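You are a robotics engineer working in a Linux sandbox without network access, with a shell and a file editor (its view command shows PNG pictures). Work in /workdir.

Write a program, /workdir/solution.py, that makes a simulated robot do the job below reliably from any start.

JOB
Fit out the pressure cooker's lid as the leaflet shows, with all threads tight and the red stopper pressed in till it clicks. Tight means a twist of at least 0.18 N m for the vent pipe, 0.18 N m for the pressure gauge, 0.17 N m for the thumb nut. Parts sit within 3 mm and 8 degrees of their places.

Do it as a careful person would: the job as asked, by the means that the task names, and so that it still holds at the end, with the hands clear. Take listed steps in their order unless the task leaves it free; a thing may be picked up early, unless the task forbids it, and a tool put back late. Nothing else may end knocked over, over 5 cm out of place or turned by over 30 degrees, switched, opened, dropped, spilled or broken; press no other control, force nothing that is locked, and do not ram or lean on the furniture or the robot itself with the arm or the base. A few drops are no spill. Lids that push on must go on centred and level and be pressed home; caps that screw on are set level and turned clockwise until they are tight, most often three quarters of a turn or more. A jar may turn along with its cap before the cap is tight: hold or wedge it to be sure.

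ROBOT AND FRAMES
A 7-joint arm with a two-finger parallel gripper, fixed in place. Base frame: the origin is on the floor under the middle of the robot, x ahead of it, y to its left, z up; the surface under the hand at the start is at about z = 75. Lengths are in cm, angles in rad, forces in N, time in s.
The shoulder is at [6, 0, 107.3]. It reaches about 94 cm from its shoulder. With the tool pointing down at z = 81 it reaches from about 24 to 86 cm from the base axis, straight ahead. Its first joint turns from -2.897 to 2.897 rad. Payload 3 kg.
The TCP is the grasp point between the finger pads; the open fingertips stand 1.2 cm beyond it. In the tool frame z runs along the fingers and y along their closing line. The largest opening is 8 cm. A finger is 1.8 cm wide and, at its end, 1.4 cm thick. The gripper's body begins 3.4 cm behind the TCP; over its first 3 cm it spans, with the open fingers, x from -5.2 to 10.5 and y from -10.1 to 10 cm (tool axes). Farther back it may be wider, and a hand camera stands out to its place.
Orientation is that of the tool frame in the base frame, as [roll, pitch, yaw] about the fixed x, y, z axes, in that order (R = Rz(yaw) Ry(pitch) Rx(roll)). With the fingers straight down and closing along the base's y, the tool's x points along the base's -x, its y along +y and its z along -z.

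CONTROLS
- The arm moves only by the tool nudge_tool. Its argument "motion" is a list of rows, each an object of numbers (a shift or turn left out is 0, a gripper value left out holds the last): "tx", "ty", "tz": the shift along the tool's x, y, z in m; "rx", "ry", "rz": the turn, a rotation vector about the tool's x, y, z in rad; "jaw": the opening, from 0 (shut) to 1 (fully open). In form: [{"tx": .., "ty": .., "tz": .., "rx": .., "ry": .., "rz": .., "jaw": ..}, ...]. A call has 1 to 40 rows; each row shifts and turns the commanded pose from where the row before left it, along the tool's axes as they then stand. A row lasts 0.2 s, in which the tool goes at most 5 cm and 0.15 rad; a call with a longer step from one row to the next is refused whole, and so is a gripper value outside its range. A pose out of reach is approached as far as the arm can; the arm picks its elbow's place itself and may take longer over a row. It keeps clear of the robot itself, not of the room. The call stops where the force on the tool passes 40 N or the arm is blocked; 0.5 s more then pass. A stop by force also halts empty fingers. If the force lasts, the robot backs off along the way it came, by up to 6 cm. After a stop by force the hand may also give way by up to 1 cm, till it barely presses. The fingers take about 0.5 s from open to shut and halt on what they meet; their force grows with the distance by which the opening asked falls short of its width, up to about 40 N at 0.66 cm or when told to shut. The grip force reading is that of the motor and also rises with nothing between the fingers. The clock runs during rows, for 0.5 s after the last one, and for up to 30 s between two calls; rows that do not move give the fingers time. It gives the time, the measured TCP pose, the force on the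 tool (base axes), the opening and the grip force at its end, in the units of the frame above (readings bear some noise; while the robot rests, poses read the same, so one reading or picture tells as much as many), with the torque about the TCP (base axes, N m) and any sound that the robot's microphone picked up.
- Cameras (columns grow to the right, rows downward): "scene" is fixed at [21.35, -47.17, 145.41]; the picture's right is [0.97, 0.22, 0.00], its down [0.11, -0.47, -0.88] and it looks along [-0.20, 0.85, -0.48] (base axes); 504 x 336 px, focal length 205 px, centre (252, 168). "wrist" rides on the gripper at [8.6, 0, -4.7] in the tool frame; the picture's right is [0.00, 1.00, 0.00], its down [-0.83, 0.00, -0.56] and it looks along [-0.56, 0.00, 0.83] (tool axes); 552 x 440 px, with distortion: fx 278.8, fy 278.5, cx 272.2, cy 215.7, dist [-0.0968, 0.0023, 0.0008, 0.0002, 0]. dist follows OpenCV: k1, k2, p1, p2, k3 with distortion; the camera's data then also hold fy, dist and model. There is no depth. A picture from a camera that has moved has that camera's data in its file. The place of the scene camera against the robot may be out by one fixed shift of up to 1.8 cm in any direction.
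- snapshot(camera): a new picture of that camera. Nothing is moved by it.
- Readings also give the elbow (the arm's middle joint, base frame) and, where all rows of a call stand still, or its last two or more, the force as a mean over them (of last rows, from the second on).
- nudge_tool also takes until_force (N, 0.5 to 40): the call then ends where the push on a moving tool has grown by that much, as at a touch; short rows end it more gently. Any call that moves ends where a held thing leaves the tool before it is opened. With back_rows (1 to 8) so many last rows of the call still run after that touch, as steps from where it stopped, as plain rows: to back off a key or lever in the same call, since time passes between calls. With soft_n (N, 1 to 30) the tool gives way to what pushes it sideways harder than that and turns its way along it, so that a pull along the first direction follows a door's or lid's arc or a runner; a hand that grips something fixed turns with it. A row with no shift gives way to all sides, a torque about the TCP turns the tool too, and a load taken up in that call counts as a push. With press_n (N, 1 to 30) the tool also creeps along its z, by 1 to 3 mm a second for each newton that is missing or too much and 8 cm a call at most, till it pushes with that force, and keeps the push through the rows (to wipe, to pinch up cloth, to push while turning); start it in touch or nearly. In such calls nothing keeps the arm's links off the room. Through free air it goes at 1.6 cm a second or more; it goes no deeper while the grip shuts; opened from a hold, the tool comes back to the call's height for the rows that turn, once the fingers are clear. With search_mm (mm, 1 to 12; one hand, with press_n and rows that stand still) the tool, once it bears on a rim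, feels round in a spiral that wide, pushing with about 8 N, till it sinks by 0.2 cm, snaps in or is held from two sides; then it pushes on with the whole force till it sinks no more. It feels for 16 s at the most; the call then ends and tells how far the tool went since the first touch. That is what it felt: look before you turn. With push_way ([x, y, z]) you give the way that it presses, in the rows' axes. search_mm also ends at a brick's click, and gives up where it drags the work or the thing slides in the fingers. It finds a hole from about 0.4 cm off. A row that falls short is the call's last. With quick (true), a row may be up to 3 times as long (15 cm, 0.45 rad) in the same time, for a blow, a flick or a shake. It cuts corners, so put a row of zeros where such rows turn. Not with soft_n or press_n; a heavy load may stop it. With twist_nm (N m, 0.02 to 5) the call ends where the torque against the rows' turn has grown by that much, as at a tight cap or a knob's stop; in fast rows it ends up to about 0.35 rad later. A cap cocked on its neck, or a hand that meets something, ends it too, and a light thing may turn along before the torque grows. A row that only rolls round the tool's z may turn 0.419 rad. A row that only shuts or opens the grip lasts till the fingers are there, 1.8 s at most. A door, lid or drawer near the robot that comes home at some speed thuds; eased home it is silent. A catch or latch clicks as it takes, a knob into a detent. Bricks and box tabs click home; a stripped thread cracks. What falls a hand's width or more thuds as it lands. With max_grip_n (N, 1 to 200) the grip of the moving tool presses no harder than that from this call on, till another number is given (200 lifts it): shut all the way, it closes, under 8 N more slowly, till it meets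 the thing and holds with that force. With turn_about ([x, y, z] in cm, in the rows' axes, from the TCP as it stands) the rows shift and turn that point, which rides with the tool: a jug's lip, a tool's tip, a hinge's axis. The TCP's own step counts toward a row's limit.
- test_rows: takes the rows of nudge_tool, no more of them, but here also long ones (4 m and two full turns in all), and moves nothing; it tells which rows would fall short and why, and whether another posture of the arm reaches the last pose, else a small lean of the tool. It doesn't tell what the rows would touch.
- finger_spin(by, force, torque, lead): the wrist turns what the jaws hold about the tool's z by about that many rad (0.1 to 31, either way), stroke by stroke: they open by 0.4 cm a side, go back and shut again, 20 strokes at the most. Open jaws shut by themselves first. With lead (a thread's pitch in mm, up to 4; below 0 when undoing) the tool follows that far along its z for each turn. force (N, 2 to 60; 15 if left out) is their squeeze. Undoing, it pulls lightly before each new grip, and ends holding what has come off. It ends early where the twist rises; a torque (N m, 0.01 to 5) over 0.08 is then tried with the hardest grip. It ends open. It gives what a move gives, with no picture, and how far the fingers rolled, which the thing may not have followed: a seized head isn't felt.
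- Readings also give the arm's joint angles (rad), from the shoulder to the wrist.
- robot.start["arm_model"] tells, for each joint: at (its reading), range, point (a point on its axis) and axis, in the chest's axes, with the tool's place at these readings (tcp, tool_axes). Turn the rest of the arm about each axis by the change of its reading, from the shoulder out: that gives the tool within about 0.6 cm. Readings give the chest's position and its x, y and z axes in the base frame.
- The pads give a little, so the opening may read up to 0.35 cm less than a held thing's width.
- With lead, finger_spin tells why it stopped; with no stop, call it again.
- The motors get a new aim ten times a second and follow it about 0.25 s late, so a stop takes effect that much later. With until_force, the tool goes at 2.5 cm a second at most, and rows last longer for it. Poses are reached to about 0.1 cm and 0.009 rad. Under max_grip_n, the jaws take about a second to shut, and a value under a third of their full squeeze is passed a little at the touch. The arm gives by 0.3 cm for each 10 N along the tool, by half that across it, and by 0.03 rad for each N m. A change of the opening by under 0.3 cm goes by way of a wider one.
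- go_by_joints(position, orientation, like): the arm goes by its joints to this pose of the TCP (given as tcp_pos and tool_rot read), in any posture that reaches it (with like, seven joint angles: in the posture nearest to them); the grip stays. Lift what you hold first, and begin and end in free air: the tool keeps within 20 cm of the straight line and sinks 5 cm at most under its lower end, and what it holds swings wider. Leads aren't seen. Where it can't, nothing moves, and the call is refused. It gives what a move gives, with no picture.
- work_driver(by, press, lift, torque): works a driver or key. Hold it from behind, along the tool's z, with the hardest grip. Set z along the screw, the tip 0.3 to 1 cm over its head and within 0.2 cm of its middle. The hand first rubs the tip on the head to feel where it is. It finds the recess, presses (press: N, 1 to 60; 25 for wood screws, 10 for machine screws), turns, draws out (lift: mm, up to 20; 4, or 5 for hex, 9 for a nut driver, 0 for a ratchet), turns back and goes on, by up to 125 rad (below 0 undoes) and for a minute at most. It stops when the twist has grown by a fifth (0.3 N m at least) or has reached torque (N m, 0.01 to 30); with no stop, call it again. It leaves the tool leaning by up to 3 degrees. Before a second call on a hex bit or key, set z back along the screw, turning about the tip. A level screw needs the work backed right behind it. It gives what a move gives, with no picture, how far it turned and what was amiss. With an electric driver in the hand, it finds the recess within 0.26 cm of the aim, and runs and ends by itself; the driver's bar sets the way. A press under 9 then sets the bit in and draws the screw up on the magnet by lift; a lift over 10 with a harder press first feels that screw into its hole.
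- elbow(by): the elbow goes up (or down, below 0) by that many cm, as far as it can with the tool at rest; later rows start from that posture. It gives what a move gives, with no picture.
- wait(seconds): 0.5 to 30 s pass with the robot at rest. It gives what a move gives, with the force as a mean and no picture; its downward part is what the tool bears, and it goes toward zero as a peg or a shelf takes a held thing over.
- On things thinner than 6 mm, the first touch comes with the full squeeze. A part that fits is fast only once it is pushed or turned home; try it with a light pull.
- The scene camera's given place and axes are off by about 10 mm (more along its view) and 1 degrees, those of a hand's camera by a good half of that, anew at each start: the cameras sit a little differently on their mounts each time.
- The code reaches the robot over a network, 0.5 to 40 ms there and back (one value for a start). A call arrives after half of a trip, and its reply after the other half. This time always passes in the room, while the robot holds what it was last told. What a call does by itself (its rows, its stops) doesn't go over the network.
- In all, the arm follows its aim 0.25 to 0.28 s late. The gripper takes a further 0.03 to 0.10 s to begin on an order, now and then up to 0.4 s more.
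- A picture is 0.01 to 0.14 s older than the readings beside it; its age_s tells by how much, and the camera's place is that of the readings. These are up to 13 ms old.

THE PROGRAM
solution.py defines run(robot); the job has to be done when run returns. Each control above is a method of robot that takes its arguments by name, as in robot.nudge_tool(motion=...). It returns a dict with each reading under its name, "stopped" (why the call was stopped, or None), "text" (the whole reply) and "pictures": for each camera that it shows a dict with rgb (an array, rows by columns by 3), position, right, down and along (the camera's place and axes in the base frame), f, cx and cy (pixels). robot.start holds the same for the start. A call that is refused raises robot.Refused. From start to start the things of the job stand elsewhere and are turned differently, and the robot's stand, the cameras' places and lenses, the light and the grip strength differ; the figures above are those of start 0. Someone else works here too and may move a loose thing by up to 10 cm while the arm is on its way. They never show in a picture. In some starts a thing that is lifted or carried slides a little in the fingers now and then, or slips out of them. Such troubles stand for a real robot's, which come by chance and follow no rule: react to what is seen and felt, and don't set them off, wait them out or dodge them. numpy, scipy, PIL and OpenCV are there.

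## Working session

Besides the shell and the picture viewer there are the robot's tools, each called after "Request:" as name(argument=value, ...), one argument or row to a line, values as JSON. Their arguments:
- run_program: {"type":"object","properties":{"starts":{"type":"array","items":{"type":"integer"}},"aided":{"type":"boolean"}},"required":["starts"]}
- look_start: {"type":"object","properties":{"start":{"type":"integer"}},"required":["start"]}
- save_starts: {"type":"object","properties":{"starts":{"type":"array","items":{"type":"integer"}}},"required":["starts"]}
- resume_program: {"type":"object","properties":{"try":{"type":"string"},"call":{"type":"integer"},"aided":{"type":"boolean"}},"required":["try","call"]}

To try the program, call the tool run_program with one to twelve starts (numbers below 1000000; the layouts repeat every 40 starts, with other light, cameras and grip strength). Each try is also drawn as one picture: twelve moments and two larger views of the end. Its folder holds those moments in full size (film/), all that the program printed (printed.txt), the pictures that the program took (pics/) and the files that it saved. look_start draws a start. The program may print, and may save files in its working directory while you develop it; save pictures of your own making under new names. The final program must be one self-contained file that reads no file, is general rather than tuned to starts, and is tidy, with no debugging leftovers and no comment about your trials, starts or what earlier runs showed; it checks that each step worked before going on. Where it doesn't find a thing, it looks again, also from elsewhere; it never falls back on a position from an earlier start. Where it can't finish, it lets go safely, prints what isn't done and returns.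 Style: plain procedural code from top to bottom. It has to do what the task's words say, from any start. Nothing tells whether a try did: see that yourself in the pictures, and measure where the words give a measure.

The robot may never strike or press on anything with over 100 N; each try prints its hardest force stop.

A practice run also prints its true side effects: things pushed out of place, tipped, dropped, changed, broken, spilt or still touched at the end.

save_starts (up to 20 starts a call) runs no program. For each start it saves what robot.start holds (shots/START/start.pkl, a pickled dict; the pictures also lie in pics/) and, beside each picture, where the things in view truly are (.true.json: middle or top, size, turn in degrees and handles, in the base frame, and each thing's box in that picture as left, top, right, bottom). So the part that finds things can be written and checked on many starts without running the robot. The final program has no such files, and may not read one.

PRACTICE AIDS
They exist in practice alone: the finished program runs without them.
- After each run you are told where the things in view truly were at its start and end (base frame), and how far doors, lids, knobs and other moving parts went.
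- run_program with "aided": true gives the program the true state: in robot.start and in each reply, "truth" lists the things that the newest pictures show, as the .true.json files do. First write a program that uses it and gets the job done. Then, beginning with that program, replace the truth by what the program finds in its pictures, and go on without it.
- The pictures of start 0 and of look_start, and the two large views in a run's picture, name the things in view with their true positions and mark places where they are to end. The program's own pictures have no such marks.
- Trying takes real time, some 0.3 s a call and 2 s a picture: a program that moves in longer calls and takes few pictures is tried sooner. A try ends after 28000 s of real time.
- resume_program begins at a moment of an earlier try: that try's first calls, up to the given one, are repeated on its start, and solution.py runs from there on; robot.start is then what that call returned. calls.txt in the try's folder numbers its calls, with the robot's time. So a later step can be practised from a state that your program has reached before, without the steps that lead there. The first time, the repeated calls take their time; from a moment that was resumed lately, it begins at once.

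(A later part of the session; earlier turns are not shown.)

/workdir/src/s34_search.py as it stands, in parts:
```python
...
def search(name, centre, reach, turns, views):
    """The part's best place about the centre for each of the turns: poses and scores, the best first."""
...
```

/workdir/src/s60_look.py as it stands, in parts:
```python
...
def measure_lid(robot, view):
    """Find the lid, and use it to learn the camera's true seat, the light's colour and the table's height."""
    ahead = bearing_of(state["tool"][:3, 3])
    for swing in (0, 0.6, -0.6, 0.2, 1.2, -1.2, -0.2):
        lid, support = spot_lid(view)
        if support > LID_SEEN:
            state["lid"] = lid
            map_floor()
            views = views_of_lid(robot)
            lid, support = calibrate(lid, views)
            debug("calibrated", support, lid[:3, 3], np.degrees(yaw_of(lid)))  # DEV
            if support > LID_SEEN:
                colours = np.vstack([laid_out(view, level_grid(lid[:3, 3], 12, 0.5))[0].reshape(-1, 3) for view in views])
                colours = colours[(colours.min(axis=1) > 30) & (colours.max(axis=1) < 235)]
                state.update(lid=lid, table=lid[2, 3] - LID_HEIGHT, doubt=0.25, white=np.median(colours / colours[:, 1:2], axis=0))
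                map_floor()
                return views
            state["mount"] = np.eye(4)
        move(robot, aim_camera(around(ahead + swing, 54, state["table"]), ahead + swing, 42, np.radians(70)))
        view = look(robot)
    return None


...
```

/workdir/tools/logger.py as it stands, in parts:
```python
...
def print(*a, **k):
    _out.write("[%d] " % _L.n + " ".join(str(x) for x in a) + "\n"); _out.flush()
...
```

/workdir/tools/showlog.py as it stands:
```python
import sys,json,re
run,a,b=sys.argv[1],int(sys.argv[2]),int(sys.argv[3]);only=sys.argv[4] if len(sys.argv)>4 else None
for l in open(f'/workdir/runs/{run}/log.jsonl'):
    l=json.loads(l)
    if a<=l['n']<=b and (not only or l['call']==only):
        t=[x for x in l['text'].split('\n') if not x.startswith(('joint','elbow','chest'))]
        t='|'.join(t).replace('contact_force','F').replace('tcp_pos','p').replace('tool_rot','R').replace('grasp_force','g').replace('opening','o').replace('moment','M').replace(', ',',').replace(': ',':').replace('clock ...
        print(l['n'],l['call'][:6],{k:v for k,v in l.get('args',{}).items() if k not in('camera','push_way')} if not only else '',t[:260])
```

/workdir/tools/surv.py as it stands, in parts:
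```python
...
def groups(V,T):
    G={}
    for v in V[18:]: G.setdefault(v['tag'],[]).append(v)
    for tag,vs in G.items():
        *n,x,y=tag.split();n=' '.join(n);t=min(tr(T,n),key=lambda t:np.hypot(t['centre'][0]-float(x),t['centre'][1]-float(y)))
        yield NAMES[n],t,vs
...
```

```bash
cd /workdir; for i in 5 8 9 20 30 34; do cp -r runs/016_start$i data/; done; cat > tools/brief.py <<'E'
"""brief.py RUN... : only the unusual lines of the notes"""
import sys,re,glob
for run in sys.argv[1:]:
  for d in sorted(glob.glob(f'/workdir/runs/{run}')):
    print('#####',d.split('/')[-1]);last=None;out=[];cur=''
    for l in open(d+'/notes.txt'):
        l=l.rstrip();m=re.match(r'\[(\d+)\] (.*)',l)
        if not m: out.append(l);continue
        n,t=m.groups();w=t.split();f=[float(x) for x in re.findall(r'-?\d+\.?\d*(?:e-?\d+)?',t)];show=True
        if t.startswith('====='):
            cur=t.split(' t ')[0][6:];show=False;shown=False;head=f'[{n}] == {cur}';slid=0;continue
        elif w[0]=='found': show=f[0]<.5
        elif w[0]=='calibrated': show=f[0]<.55
        elif w[0]=='close': show=f[0]<.55 or f[-1]>3.5
        elif w[0]=='grasp': show=not re.search(r'\(True, True, array\(\[ ?0\. *, +0\. *, +[\d. ]+\]\), 0, 0',t)
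        elif w[0]=='still': show=f[0]<.5
        elif w[0]=='gripped': show=abs(f[0]+.08-f[1])>.17 or max(map(abs,f[2:]))>.22
        elif w[0]=='held': show=f[0]<.5 or f[1]>f[0]+.1 and (max(map(abs,f[2:5]))>.2 or abs(f[6])>4)
        elif w[0]=='lid': show=f[0]<.5 or max(map(abs,f[1:3]))>.3
        elif w[0]=='lined': show=f[-1]>.3
        elif w[0]=='slid': slid+=1;show=slid>2
        elif w[0]=='strokes': show=f[1]<1.3 or 1.6<f[1]<2.8
        elif w[0]=='stroke': show=max(map(abs,f[4:7]))>8
        elif w[0]=='twists': t=f'twists n={len(f)-1} max {max(f[:-1]):.2f} borne {f[-1]:.2f}';show=f[-1]<.22 or max(f)>.5
        elif w[0]=='inspect': show=f[0]<.55 or max(map(abs,f[1:4]))>.15 or f[4]>4.5
        elif w[0]=='HEARD': show=not(cur=='stopper' and 'snap' in t)
        elif w[0]=='put': show=max(map(abs,f))>.3
        if show:
            if cur and not shown: out.append(head);shown=True
            out.append(f'   [{n}] '+re.sub(r'\s+',' ',t).replace('array','').replace('np.float64','')[:170])
    print('\n'.join(out))
E
python tools/brief.py '016_*'
```

```text
##### 016_start20
[53] == washer
   [69] gripped 2.32 2.6 [ 0.07 -0.04 0.01]
[83] == washer
   [102] held washer 0.48 0.64 [ 0.03 -0.01 -0.11] [-0. 0.77 0. ]
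   [106] felt [ 0.01 -0.09 0.19]
   [107] slid to 0.19 [ 0.02 -0.08]
[171] == gauge
   [189] held gauge 0.37 0.7 [ 0.03 0. -0.09] [-0.01 0.91 0. ]
[227] == stopper
   [236] close stopper 0.77 [17.77 71.45 76.09] 178.69
   [236] grasp (True, False, ([-0.65, 0. , 1. ]), 128, 53, 3.48, ([-0.98, 5.55]))
   [243] set down (([23.56, 64.43, 77.37]), 98, 30, ([-1.82, 6.26]))
[248] == stopper
   [258] close stopper 0.69 [23.86 64.42 76.74] 66.41
   [258] grasp (True, True, ([0. , 0. , 0.75]), 22, 44, 3.48, ([-0.72, 2.29]))
   [278] inspect stopper 0.95 [ 0. -0.02 0.18] 1.11 0.0
   [280] pressed [ 0.01 -0.01 0.13] heard: snap
[376] == thumb nut
   [385] grasp (True, False, ([0., 0., 1.]), 22, 23, 3.7, ([-0.3 , 2.43]))
   [388] still there 0.42
   [391] set down (([71.68, 29.84, 77.33]), 0, 22, ([-0.71, 4.71]))
[597] == weight
   [606] grasp (True, True, ([0. , 0. , 0.25]), 8, 8, 4.6, ([-0.87, 3.42]))
   [647] Done: all parts are seated, the threads are tight and the stopper is home.
   [647] END t 1368 cpu 124 clock 1161.8 rss 331 vm
##### 016_start30
[116] == vent pipe
   [125] grasp (True, False, ([0. , 0. , 0.75]), 15, 15, 4.02, ([-2.64, 2.53]))
   [131] set down (([21.3 , 70.39, 77.34]), 0, 15, ([-0.84, 4.73]))
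[190] == gauge
   [208] held gauge 0.37 0.73 [ 0.02 0. -0.09] [ 0. 0.18 -0. ]
[334] == handle
   [343] close handle 0.68 [54.65 2.67 76.26] 92.53
   [343] grasp (True, False, ([0. , 0. , 0.45]), 82, 10, 7.9, ([-1.26, 2.34]))
   [348] gripped 6.6 6.5 [-0.02 0.1 0.02]
   [349] set down (([15.67, 62.92, 80.34]), 32, 50, ([0.86, 7.22]))
[590] == weight
   [638] Done: all parts are seated, the threads are tight and the stopper is home.
   [638] END t 1336 cpu 126 clock 1148.4 rss 333 vm
##### 016_start34
[51] == washer
   [67] gripped 2.33 2.6 [ 0.01 -0.05 0.02]
[249] == lock pin
   [258] close lock pin 0.6 [42. 43.3 76.72] 136.97
   [258] grasp (True, False, ([-0.65, 0. , 1. ]), 128, 13, 2.98, ([1.64, 3.53]))
   [265] set down (([29.06, 51.77, 77.87]), 78, 50, ([ 0.67, 10.35]))
[270] == lock pin
   [280] close lock pin 0.54 [29.32 51.68 76.46] 79.24
   [280] grasp (True, True, ([0., 0., 1.]), 45, 34, 2.98, ([-0.82, 9.89]))
   [290] held lock pin 0.41 0.53 [ 0.74 0.01 -0.53] [ 0. 6.21 -0. ]
   [297] felt [ 0.07 -0.4 -0.07]
   [298] slid to -0.0 [ 0.06 -0.38]
[338] == handle
   [347] grasp (True, True, ([0. , 0. , 0.25]), 8, 7, 7.9, ([-0.08, 3.89]))
[366] == thumb nut
   [452] twists n=6 max 0.14 borne 0.03
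[483] == thumb nut
   [492] grasp (True, False, ([0.35, 0. , 0.9 ]), 22, 22, 3.7, ([-0.55, 0.83]))
   [495] still there 0.13
[495] == thumb nut
   [504] grasp (True, False, ([0.35, 0. , 0.9 ]), 22, 22, 3.7, ([-0.55, 0.83]))
   [507] still there 0.12
[507] == thumb nut
   [516] grasp (True, False, ([0.35, 0. , 0.9 ]), 22, 22, 3.7, ([-0.55, 0.82]))
   [519] still there 0.15
[519] == thumb nut
   [528] grasp (True, False, ([0.35, 0. , 0.9 ]), 22, 22, 3.7, ([-0.55, 0.84]))
   [531] still there 0.13
[531] == thumb nut
   [540] grasp (True, False, ([0.35, 0. , 0.9 ]), 22, 22, 3.7, ([-0.55, 0.83]))
   [543] still there 0.1
[543] == thumb nut
   [552] grasp (True, False, ([0.35, 0. , 0.9 ]), 22, 22, 3.7, ([-0.55, 0.81]))
   [555] still there 0.06
[555] == thumb nut
   [564] grasp (True, False, ([0.35, 0. , 0.9 ]), 22, 22, 3.7, ([-0.55, 0.84]))
   [567] still there 0.11
[567] == thumb nut
   [576] grasp (True, False, ([0.35, 0. , 0.9 ]), 22, 22, 3.7, ([-0.55, 0.84]))
   [579] still there 0.13
[579] == thumb nut
   [588] grasp (True, False, ([0.35, 0. , 0.9 ]), 22, 22, 3.7, ([-0.55, 0.84]))
   [591] still there 0.13
[591] == thumb nut
   [600] grasp (True, False, ([0.35, 0. , 0.9 ]), 22, 22, 3.7, ([-0.55, 0.82]))
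   [603] still there 0.13
[603] == thumb nut
   [612] grasp (True, False, ([0.35, 0. , 0.9 ]), 22, 22, 3.7, ([-0.55, 0.83]))
   [615] still there 0.13
[615] == thumb nut
   [624] grasp (True, False, ([0.35, 0. , 0.9 ]), 22, 22, 3.7, ([-0.55, 0.83]))
   [627] still there 0.13
   [628] Not done: these parts are not seated and fast: thumb nut, weight.
   [628] END t 1227 cpu 169 clock 1162.5 rss 334 vm
##### 016_start5
[109] == vent pipe
   [119] close vent pipe 0.47 [ 9.74 60.43 77.28] 25.39
   [119] grasp (True, True, ([0. , 0. , 0.75]), 0, 25, 4.02, ([-0.57, 12.58]))
   [126] STOP stopped in row 11: the held thing left the tool; the commanded pose is now the measured one
   [127] grip changed 2.62 0.02 [27.85 54.74 83. ]
[127] == vent pipe
   [136] close vent pipe 0.18 [29.96 56.33 77.08] 127.58
   [145] nearby vent pipe 0.47
   [155] close vent pipe 0.48 [15.54 63.12 76.87] 113.24
   [155] grasp (True, False, ([0. , 0. , 0.6]), 82, 33, 4.02, ([-2.79, 4.33]))
   [162] set down (([22.3 , 58.85, 77.49]), 32, 50, ([ 0.7, 10.6]))
[167] == vent pipe
   [226] inspect vent pipe 0.52 [0.01 0.03 0.02] 0.46 -0.0
[226] == gauge
   [235] grasp (True, False, ([0. , 0. , 0.45]), 30, 30, 6.18, ([-0. , 2.67]))
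   [241] set down (([28.32, 66.51, 78.7 ]), 0, 30, ([-1.49, 4.03]))
[300] == stopper
   [318] held stopper 0.15 0.8 [-0.07 0.01 -0.08] [ 0. -0.28 0. ]
[328] == lock pin
   [337] close lock pin 0.63 [40.81 81.26 75.77] 87.06
   [337] grasp (False, False, ([ 0. , -0.08, 1. ]), 58, 30, (3.4), ([-2.76, 0.39]))
   [342] gripped 1.68 2.0 [-0.06 0.06 -0.04]
   [343] set down (([38.24, 65.4 , 79.05]), 25, 38, ([-2.08, 4.5 ]))
[348] == lock pin
   [358] close lock pin 0.52 [37.93 65.19 76.41] 75.23
   [358] grasp (True, True, ([0.35, 0. , 1. ]), 52, 23, 2.98, ([-0.83, 1.65]))
   [361] still there 0.46
   [368] held lock pin 0.11 0.36 [ 0.61 0.01 -0.59] [ 0. 17.79 -0. ]
   [368] lid 0.46 [ 0.01 -0.03 0. ] -0.07
   [368] set down (([25.4 , 63.49, 79.41]), 33, 38, ([-2. , 5.5]))
[373] == lock pin
   [384] close lock pin 0.51 [25.54 62.92 76.43] 71.47
   [384] grasp (True, True, ([0., 0., 1.]), 30, 41, 2.98, ([-0.67, 2.73]))
[433] == handle
   [451] held handle 0.46 0.65 [-0.02 -0.01 -0.13] [0.01 0.33 0. ]
[461] == thumb nut
   [471] close thumb nut 0.69 [64.05 29.35 76.15] 28.1
   [471] grasp (True, False, ([0. , 0. , 0.75]), 8, 21, 3.7, ([-1.36, 9.43]))
   [477] set down (([68.13, 24.59, 77.2 ]), 0, 8, ([-0.94, 10.41]))
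[481] == thumb nut
   [570] twists n=6 max 0.16 borne 0.04
[588] == thumb nut
   [607] STOP stopped in row 15: the held thing left the tool; the commanded pose is now the measured one
   [608] grip changed 2.3 0.02 [63.45 13.61 82.45]
[608] == thumb nut
   [617] close thumb nut 0.09 [65.98 14.61 76.73] 67.78
   [626] nearby thumb nut 0.77
   [646] held thumb nut 0.28 0.7 [-0.06 0. -0.06] [0. 0.53 0. ]
[727] == weight
   [737] close weight 0.59 [16.43 70.07 76.55] 85.96
   [737] grasp (True, True, ([0. , 0. , 0.9]), 52, 35, 4.6, ([-0.53, 2.42]))
   [747] lid 0.46 [ 0.01 -0.11 -0. ] -0.02
   [747] lined up [-0.07 -0.08 0. ] 0.59
   [776] inspect handle 0.54 [-0.1 0.01 -0. ] 0.21 -0.11
   [777] Done: all parts are seated, the threads are tight and the stopper is home.
   [777] END t 1574 cpu 182 clock 1423.5 rss 332 vm
##### 016_start8
[51] == washer
   [70] held washer 0.07 0.69 [-0.07 -0. 0.34] [-0. -0.32 -0. ]
[81] == washer
   [95] gripped 2.33 2.6 [-0.01 0.02 -0.06]
[110] == vent pipe
   [119] close vent pipe 0.58 [46.59 15.47 77.16] 20.22
   [119] grasp (True, False, ([0. , 0. , 0.75]), 15, 8, 4.02, ([0.43, 2.87]))
   [125] set down (([56. , 25.25, 77.29]), 0, 15, ([-0.8 , 12.23]))
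[129] == vent pipe
   [199] twists n=28 max 0.26 borne 0.21
   [234] twists n=31 max 0.27 borne 0.21
   [302] twists n=29 max 0.24 borne 0.21
   [474] twists n=29 max 0.29 borne 0.21
[569] == stopper
   [592] felt [-0.1 -0.01 0.09]
   [593] slid to 0.09 [-0.11 -0.01]
[690] == thumb nut
   [699] grasp (True, False, ([0. , 0. , 0.9]), 15, 15, 3.7, ([-0.5 , 2.87]))
   [705] set down (([ 67.76, -38.81, 77.3 ]), 0, 15, ([-0.78, 9.33]))
[709] == thumb nut
   [732] felt [-0.05 0.04 0.6 ]
   [733] slid to 0.6 [-0.05 0.04]
   [752] STOP stopped in row 4: the held thing left the tool; the commanded pose is now the measured one
   [761] lid 0.62 [1.21 1.2 0. ] -1.54
   [761] inspect thumb nut 0.74 [ 0.01 -0.01 0.48] 0.07 0.0
   [774] inspect thumb nut 0.75 [-0. -0.02 0.46] 0.49 -0.0
   [791] stroke 8.7 [-0.17 -0.07 -0. ] [-9.0, -1.3, 4.3] -0.03 2.11 False
   [823] twists n=6 max 0.06 borne 0.05
   [851] twists n=24 max 0.29 borne 0.21
   [912] twists n=6 max 0.18 borne 0.00
   [922] twists n=6 max 0.16 borne 0.00
   [945] lid 0.65 [-0.4 -0.09 -0. ] 0.15
[945] == thumb nut
   [955] close thumb nut 0.61 [ 49.63 -47.14 76.04] 89.64
   [955] grasp (True, False, ([0. , 0. , 0.75]), 45, 45, 3.7, ([0.63, 3.79]))
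   [961] set down (([ 67.05, -35.61, 77.34]), 18, 28, ([-1.21, 3.13]))
[1066] == weight
   [1116] Done: all parts are seated, the threads are tight and the stopper is home.
   [1116] END t 2086 cpu 129 clock 1613.2 rss 334 vm
##### 016_start9
   [51] found vent pipe 0.44 [20.04 83.33 76.11]
[111] == vent pipe
   [120] close vent pipe 0.52 [20.1 83.37 76.05] 114.72
   [120] grasp (True, False, ([0. , 0. , 0.45]), 135, 20, 4.02, ([-2.9 , 2.22]))
   [126] set down (([21.47, 64.14, 77.35]), 88, 48, ([0.92, 2.23]))
[132] == vent pipe
   [142] close vent pipe 0.53 [20.48 64.96 77.16] 85.0
   [142] grasp (True, False, ([0. , 0. , 0.9]), 52, 33, 4.02, ([-0.72, 6.64]))
   [148] set down (([20.01, 63.59, 77.79]), 23, 30, ([-1.83, 5.25]))
[262] == stopper
   [290] inspect stopper 0.87 [ 0.03 -0.07 0.22] 2.28 0.0
   [292] pressed [-0.04 0.13 0.12] heard: snap
[389] == thumb nut
   [424] stroke 2.8 [ 0.15 0.26 -0.04] [5.0, 8.5, -0.7] 0.0 2.25 False
   [464] STOP stopped in row 1: the force on the tool passed its limit at 40 N (the readings are from after the stop); the commanded pose is now the measured one
   [472] twists n=6 max 0.06 borne 0.04
   [521] twists n=11 max 0.52 borne 0.33
[530] == thumb nut
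   [567] twists n=6 max -0.01 borne 0.00
   [595] twists n=6 max 0.02 borne 0.00
[648] == weight
   [697] Done: all parts are seated, the threads are tight and the stopper is home.
   [697] END t 1566 cpu 122 clock 1236.0 rss 334 vm
```

```bash
cd /workdir; grep -E "^\[(40|41|42|43|44|45|46|47|48|52|53)[0-9]\]" runs/016_start9/notes.txt | cut -c1-150 | head -60; python tools/showlog.py 016_start9 460 466
```

```text
[400] close thumb nut 0.74 [74.41 10.97 75.69] 1.16
[400] grasp (True, True, array([0. , 0. , 0.6]), 0, 0, 3.7, array([-0.79, 10.34]))
[403] still there 0.81
[405] gripped 2.21 2.3 [-0.02  0.07  0.14]
[410] held thumb nut 0.79 0.81 [-0.02  0.    0.  ] [0.   0.03 0.  ]
[410] lid 0.58 [ 0.01 -0.01  0.  ] 0.08
[410] lined up [-0.01 -0.02  0.  ] 0.0
[412] slid to 0.64 [-0.05 -0.04]
[420] stroke 0.0 [-0.01 -0.1  -0.01] [-1.9, -5.4, 0.5] -0.01 2.14 False
[422] stroke 1.4 [-0.03 -0.03  0.05] [-2.0, -3.8, 2.4] -0.01 2.2 False
[424] stroke 2.8 [ 0.15  0.26 -0.04] [5.0, 8.5, -0.7] 0.0 2.25 False
[426] stroke 4.2 [0.19 0.11 0.08] [1.1, 2.3, 1.1] 0.03 2.18 False
[428] stroke 5.6 [ 0.17  0.09 -0.12] [2.8, -0.3, -0.5] -0.02 2.09 False
[430] stroke 7.0 [0.16 0.15 0.07] [4.4, 5.0, -0.9] 0.02 2.18 False
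[432] stroke 8.4 [ 0.18  0.16 -0.02] [3.0, 3.0, -0.5] -0.02 2.21 False
[434] stroke 9.8 [ 0.05  0.12 -0.03] [3.2, 3.8, 1.0] 0.01 2.22 False
[436] stroke 11.2 [ 0.07 -0.03  0.05] [-1.1, -5.6, 2.1] 0.0 2.08 False
[438] stroke 12.6 [ 0.04 -0.02 -0.13] [-0.8, -2.8, -0.3] 0.03 2.14 False
[440] stroke 14.0 [ 0.04 -0.08 -0.02] [-1.8, -3.9, 0.4] 0.0 2.21 False
[442] stroke 15.4 [ 0.07  0.03 -0.01] [0.5, -5.3, -0.1] -0.02 2.24 False
[444] stroke 16.8 [ 0.02  0.05 -0.01] [-2.2, -4.3, 2.6] -0.02 2.1 False
[446] stroke 18.2 [0.04 0.1  0.02] [1.4, 0.1, -0.1] -0.02 2.1 False
[448] stroke 19.6 [ 0.11  0.25 -0.11] [-0.4, 5.2, 1.4] 0.0 2.2 False
[450] stroke 21.0 [ 0.11  0.11 -0.01] [3.4, 5.5, -0.6] -0.01 2.22 False
[452] stroke 22.4 [0.1  0.14 0.01] [0.3, 2.6, 1.7] -0.04 2.18 False
[454] stroke 23.8 [ 0.07  0.1  -0.1 ] [1.6, 4.7, 0.2] 0.01 2.09 False
[456] stroke 25.2 [ 0.11  0.06 -0.02] [1.0, 3.9, 1.1] -0.02 2.07 False
[458] stroke 26.6 [ 0.16  0.17 -0.04] [3.9, 5.0, -0.7] 0.01 2.16 False
[460] stroke 28.0 [0.14 0.1  0.05] [3.2, 5.8, -0.2] 0.01 2.21 False
[462] stroke 29.4 [ 0.23  0.1  -0.13] [5.1, 5.9, 0.2] 0.07 2.22 False
[464] STOP stopped in row 1: the force on the tool passed its limit at 40 N (the readings are from after the stop); the commanded pose is now the meas
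[464] stroke 30.8 [ 0.02 -0.28 -0.11] [1.1, 1.4, -2.4] -0.05 2.07 True
[472] twists [0.01 0.   0.02 0.05 0.05 0.06] 0.04
[474] stroke 32.2 [ 0.18  0.14 -0.  ] [6.3, 5.0, -0.4] 0.0 2.15 False
[476] stroke 33.6 [ 0.2   0.14 -0.08] [0.5, 6.8, -0.2] -0.04 2.23 False
[478] stroke 35.0 [ 0.24  0.04 -0.03] [4.5, 2.4, 1.3] 0.0 2.22 False
[480] stroke 36.4 [ 0.19  0.13 -0.  ] [0.7, -1.4, 1.2] 0.03 2.09 True
[521] twists [ 0.16  0.17 -0.01  0.12  0.14  0.05 -0.14 -0.01  0.38  0.52  0.43] 0.33
[530] lid 0.6 [0.06 0.08 0.  ] 0.59
[530] inspect thumb nut 0.74 [-0.01  0.    0.01] 0.35 0.0
[530] strokes -2.37 1.4
[530] ===== thumb nut t 1147 clock 951.9
[539] close thumb nut 0.76 [40.32 20.98 75.66] 0.96
[539] grasp (True, True, array([0. , 0. , 0.6]), 0, 0, 3.7, array([-0.79,  3.2 ]))
460 nudge_ {'motion': 6, 'twist_nm': 0.13, 'max_grip_n': 39.130434782608695} 871.8|p:[40.8,47.35,81.9]|R:[-3.14,0.005,-1.448]|F:[3.2,5.8,-0.2]|M:[0.0,0.01,0.01]|o:2.21|g:38.5
461 nudge_ {'motion': 6} 874.6|p:[40.72,47.17,81.79]|R:[-3.142,0.0,-0.035]|F:[0.1,0.7,0.6]|M:[-0.01,0.04,0.04]|o:3.15|g:0.1
462 nudge_ {'motion': 6, 'twist_nm': 0.13, 'max_grip_n': 39.130434782608695} 877.4|p:[40.89,47.35,81.72]|R:[-3.14,0.003,-1.436]|F:[5.1,5.9,0.2]|M:[-0.07,0.11,0.07]|o:2.22|g:39.0
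463 nudge_ {'motion': 6} 879.7|p:[40.62,47.19,81.76]|R:[3.136,0.0,-0.035]|F:[-2.5,-4.1,-0.4]|M:[0.01,-0.01,-0.03]|o:3.26|g:1.8
464 nudge_ {'motion': 6, 'twist_nm': 0.13, 'max_grip_n': 39.130434782608695} 880.5|p:[40.68,46.97,81.74]|R:[3.137,0.002,-0.03]|F:[1.1,1.4,-2.4]|M:[-0.15,0.04,-0.05]|o:2.07|g:39.2|stops so far:1,the hardest at 40 N|stopped in row 1:the force on the tool passed its limit at 40 N (the readings are from after the stop); the commanded pose 
465 nudge_ {'motion': 3} 881.7|p:[40.66,47.26,81.78]|R:[3.137,0.0,-0.037]|F:[0.6,-0.1,-0.4]|M:[0.02,0.0,0.0]|o:3.22|g:0.1|stops so far:1,the hardest at 40 N
466 nudge_ {'motion': 1, 'max_grip_n': 200} 882.6|p:[40.65,47.08,81.74]|R:[3.134,0.002,-0.038]|F:[0.2,-3.9,1.6]|mF:[-0.91,-3.31,0.7]|M:[-0.03,0.01,-0.01]|o:2.08|g:38.7|stops so far:1,the hardest at 40 N
```

```bash
cd /workdir; grep -E "^\[(7[2-9]|8[0-9]|9[0-3])[0-9]\]" runs/016_start8/notes.txt | cut -c1-220 | head -70; python tools/showlog.py 016_start8 748 754; grep -E "twists" runs/016_start8/notes.txt | head -5
```

```text
[721] still there 0.82
[723] gripped 2.21 2.3 [-0.07 -0.02  0.05]
[728] held thumb nut 0.82 0.82 [ 0.   -0.    0.01] [-0.    0.12  0.  ]
[728] lid 0.6 [ 0.01 -0.02  0.  ] 0.04
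[728] lined up [-0.02 -0.01  0.  ] 0.0
[730] slid to 1.29 [0.03 0.08]
[731] slid to 1.2 [-0.01  0.08]
[732] felt [-0.05  0.04  0.6 ]
[733] slid to 0.6 [-0.05  0.04]
[740] stroke 0.0 [-0.09 -0.05  0.07] [-5.5, -3.0, 3.2] -0.04 2.24 False
[742] stroke 1.5 [-0.11 -0.04  0.07] [-4.9, 1.4, 6.4] 0.0 2.22 False
[744] stroke 2.9 [-0.1  -0.04 -0.09] [-2.0, -5.9, 0.5] -0.02 2.2 False
[746] stroke 4.4 [ 0.11  0.11 -0.1 ] [4.4, 3.1, -0.1] 0.0 2.11 False
[748] stroke 5.8 [-0.05 -0.1   0.03] [-1.6, -2.6, 2.6] -0.02 2.09 False
[750] stroke 7.3 [-0.04 -0.06 -0.08] [0.1, -0.2, 0.4] -0.02 2.16 False
[752] STOP stopped in row 4: the held thing left the tool; the commanded pose is now the measured one
[752] stroke 8.7 [-0.22  0.29 -0.19] [0.3, -0.3, 0.4] -0.01 0.0 True
[761] lid 0.62 [1.21 1.2  0.  ] -1.54
[761] inspect thumb nut 0.74 [ 0.01 -0.01  0.48] 0.07 0.0
[774] lid 0.65 [ 0.03 -0.02  0.  ] -0.08
[774] inspect thumb nut 0.75 [-0.   -0.02  0.46] 0.49 -0.0
[779] stroke 0.0 [-0.1  -0.01 -0.06] [-1.3, -2.4, 0.5] -0.02 2.21 False
[781] stroke 1.5 [-0.03  0.02  0.05] [-5.6, -0.2, 2.5] -0.05 2.25 False
[783] stroke 2.9 [-0.02  0.04 -0.  ] [-0.4, -3.3, 0.3] 0.01 2.09 False
[785] stroke 4.4 [-0.06  0.03 -0.09] [-1.5, 1.5, -1.9] 0.0 2.08 False
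[787] stroke 5.8 [-0.03  0.04  0.04] [-3.6, 0.7, 1.4] -0.06 2.09 False
[789] stroke 7.3 [-0.14 -0.03  0.09] [-3.4, 3.7, 3.2] -0.02 2.09 False
[791] stroke 8.7 [-0.17 -0.07 -0.  ] [-9.0, -1.3, 4.3] -0.03 2.11 False
[793] stroke 10.2 [-0.17 -0.08 -0.06] [-6.7, -0.7, -0.1] -0.02 2.09 False
[795] stroke 11.6 [-0.15 -0.04 -0.03] [-4.2, -3.1, 3.8] 0.0 2.11 False
[797] stroke 13.0 [-0.14 -0.08  0.02] [-5.0, -0.5, 3.4] 0.01 2.11 False
[799] stroke 14.5 [-0.07  0.05 -0.11] [-0.9, 0.0, 0.3] -0.02 2.08 False
[801] stroke 16.0 [ 0.14 -0.14 -0.06] [7.1, -1.8, -0.8] 0.04 2.09 False
[803] stroke 17.4 [ 0.17 -0.2  -0.11] [4.2, -4.8, 0.2] 0.03 2.08 False
[805] stroke 18.8 [ 0.24 -0.12  0.11] [-0.4, -3.1, 0.9] -0.01 2.08 False
[807] stroke 20.3 [ 0.23  0.   -0.04] [5.1, 1.9, 0.6] -0.03 2.12 False
[809] stroke 21.7 [ 0.19 -0.04  0.05] [4.9, -2.0, 0.4] -0.01 2.06 False
[811] stroke 23.2 [ 0.21 -0.05  0.02] [1.8, -3.5, 1.8] 0.04 2.08 False
[813] stroke 24.6 [ 0.19 -0.02 -0.02] [5.4, -2.1, 1.1] 0.03 2.09 False
[815] stroke 26.1 [0.23 0.07 0.01] [-2.1, -0.2, 3.1] -0.02 2.12 True
[823] twists [ 0.04  0.06  0.06  0.05 -0.03  0.05] 0.05
[825] stroke 27.5 [-0.12  0.06 -0.02] [-1.5, -0.7, 1.6] 0.14 2.19 True
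[851] twists [ 0.23  0.02  0.05  0.13  0.14  0.13  0.08  0.09  0.   -0.01 -0.04  0.05  0.19  0.13  0.18  0.18  0.21  0.16  0.19  0.29  0.23  0.09  0.08  0.17] 0.21
[853] stroke 29.0 [-0.03  0.03 -0.12] [0.6, 1.2, 1.5] 0.22 2.15 True
[877] twists [-0.02 -0.09  0.02  0.19  0.26  0.14  0.2   0.19  0.22  0.19  0.14  0.05  0.11  0.09  0.07 -0.01 -0.05 -0.1   0.18  0.23  0.24  0.22] 0.22
[879] stroke 30.4 [-0.   -0.09 -0.01] [-0.1, 0.8, 0.9] 0.09 2.24 True
[902] twists [ 0.05 -0.04 -0.07 -0.12  0.19  0.21  0.27  0.24  0.15  0.2   0.22  0.11  0.15  0.07  0.12  0.04 -0.03 -0.06 -0.03 -0.13  0.22] 0.22
[904] stroke 31.9 [ 0.01 -0.02  0.1 ] [-1.6, 0.9, 1.8] 0.08 2.19 True
[912] twists [ 0.04  0.01 -0.04 -0.07 -0.14  0.18] 0.0
[914] stroke 33.3 [ 0.01  0.06 -0.06] [1.5, 0.6, 0.4] 0.1 2.22 True
[922] twists [ 0.03 -0.03 -0.01 -0.03 -0.04  0.16] 0.0
[924] stroke 34.8 [ 0.02  0.06 -0.06] [-1.2, 0.5, 2.5] 0.11 2.21 True
[936] twists [ 0.14  0.07  0.08  0.   -0.08 -0.09  0.24  0.18  0.26  0.3 ] 0.24
748 nudge_ {'motion': 6, 'twist_nm': 0.13, 'max_grip_n': 39.130434782608695} 1039.4|p:[60.78,1.24,81.87]|R:[-3.138,0.002,-2.25]|F:[-1.6,-2.6,2.6]|M:[-0.04,0.05,-0.02]|o:2.09|g:26.5
749 nudge_ {'motion': 6} 1041.7|p:[60.74,1.25,81.77]|R:[3.138,-0.005,-0.799]|F:[-0.2,-0.4,0.0]|M:[0.02,-0.01,-0.01]|o:3.2|g:0.0
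750 nudge_ {'motion': 6, 'twist_nm': 0.13, 'max_grip_n': 39.130434782608695} 1043.7|p:[60.79,1.28,81.76]|R:[3.14,-0.003,-2.251]|F:[0.1,-0.2,0.4]|M:[-0.03,-0.01,-0.02]|o:2.16|g:26.8
751 nudge_ {'motion': 6} 1045.6|p:[60.56,1.36,81.68]|R:[3.135,0.009,-0.798]|F:[-8.1,0.4,0.5]|M:[0.04,0.09,-0.2]|o:3.32|g:3.9
752 nudge_ {'motion': 6, 'twist_nm': 0.13, 'max_grip_n': 39.130434782608695} 1047.4|p:[60.61,1.63,81.65]|R:[-3.138,0.007,-0.824]|F:[0.3,-0.3,0.4]|M:[0.07,-0.01,-0.01]|o:0.0|g:21.1|stopped in row 4:the held thing left the tool; the commanded pose is now the measured one
753 nudge_ {'motion': 3} 1048.7|p:[60.8,1.34,81.86]|R:[3.138,0.002,-0.806]|F:[-0.4,-0.9,-0.2]|M:[-0.02,0.02,-0.01]|o:3.2|g:0.2
754 nudge_ {'motion': 7, 'until_force': 6} 1050.7|p:[60.94,1.23,84.82]|R:[3.138,0.002,-0.806]|F:[0.4,0.8,0.2]|M:[0.01,0.04,0.02]|o:3.2|g:0.1
[199] twists [0.09 0.07 0.2  0.23 0.23 0.18 0.18 0.19 0.13 0.07 0.07 0.09 0.23 0.2  0.15 0.12 0.18 0.12 0.06 0.21 0.26 0.21 0.17 0.11 0.15 0.19 0.13 0.13] 0.21
[234] twists [0.03 0.16 0.23 0.19 0.15 0.22 0.23 0.2  0.19 0.15 0.15 0.14 0.01 0.07 0.18 0.17 0.23 0.2  0.15 0.18 0.12 0.12 0.16 0.13 0.27 0.26 0.11 0.17 0.12 0.14 0.06] 0.21
[269] twists [0.17 0.18 0.17 0.08 0.14 0.05 0.17 0.19 0.22 0.26 0.11 0.19 0.11 0.14 0.1  0.03 0.09 0.23 0.18 0.17 0.11 0.16 0.04 0.17 0.27 0.23 0.17 0.22 0.18 0.05 0.11] 0.22
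[302] twists [ 0.21  0.2   0.15  0.19  0.11  0.03  0.08  0.16  0.23  0.24  0.2   0.03  0.11  0.1  -0.02  0.09  0.18  0.18  0.2   0.14  0.15 -0.02  0.13  0.14  0.23  0.05  0.23  0.18  0.16] 0.21
[335] twists [ 0.22  0.21  0.2   0.15  0.12  0.17  0.04  0.13  0.2   0.27  0.25  0.15  0.14  0.16  0.14  0.1   0.01  0.04  0.11  0.23  0.13  0.09  0.13  0.08 -0.01  0.25  0.2   0.16  0.1 ] 0.22
```

```bash
cd /workdir; ls; wc -l src/*.py; ls runs data | head -80
```

```text
data
pics
runs
shots
solution.py
src
start0
tools
v
   51 src/s10_const.py
  164 src/s20_shapes.py
   99 src/s25_models.py
  150 src/s30_see.py
   94 src/s32_match.py
  152 src/s34_search.py
  160 src/s36_world.py
  190 src/s40_arm.py
  266 src/s50_plan.py
  176 src/s60_look.py
  288 src/s70_work.py
 1790 total
data:
012_start1
012_start15
012_start20
012_start27
012_start30
012_start33
012_start34
012_start38
012_start5
012_start7
012_start8
012_start9
013_start10
016_start20
016_start30
016_start34
016_start5
016_start8
016_start9

runs:
004_start8
005_start8
006_start8
007_start10
008_start10
009_start10
010_start10
011_start1
011_start15
011_start16
011_start20
011_start29
011_start30
011_start34
011_start36
011_start38
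011_start5
011_start7
011_start9
012_start1
012_start15
012_start20
012_start27
012_start30
012_start33
012_start34
012_start38
012_start5
012_start7
012_start8
012_start9
013_start10
014_start10
015_start10
016_start20
016_start30
016_start34
016_start5
016_start8
016_start9
```

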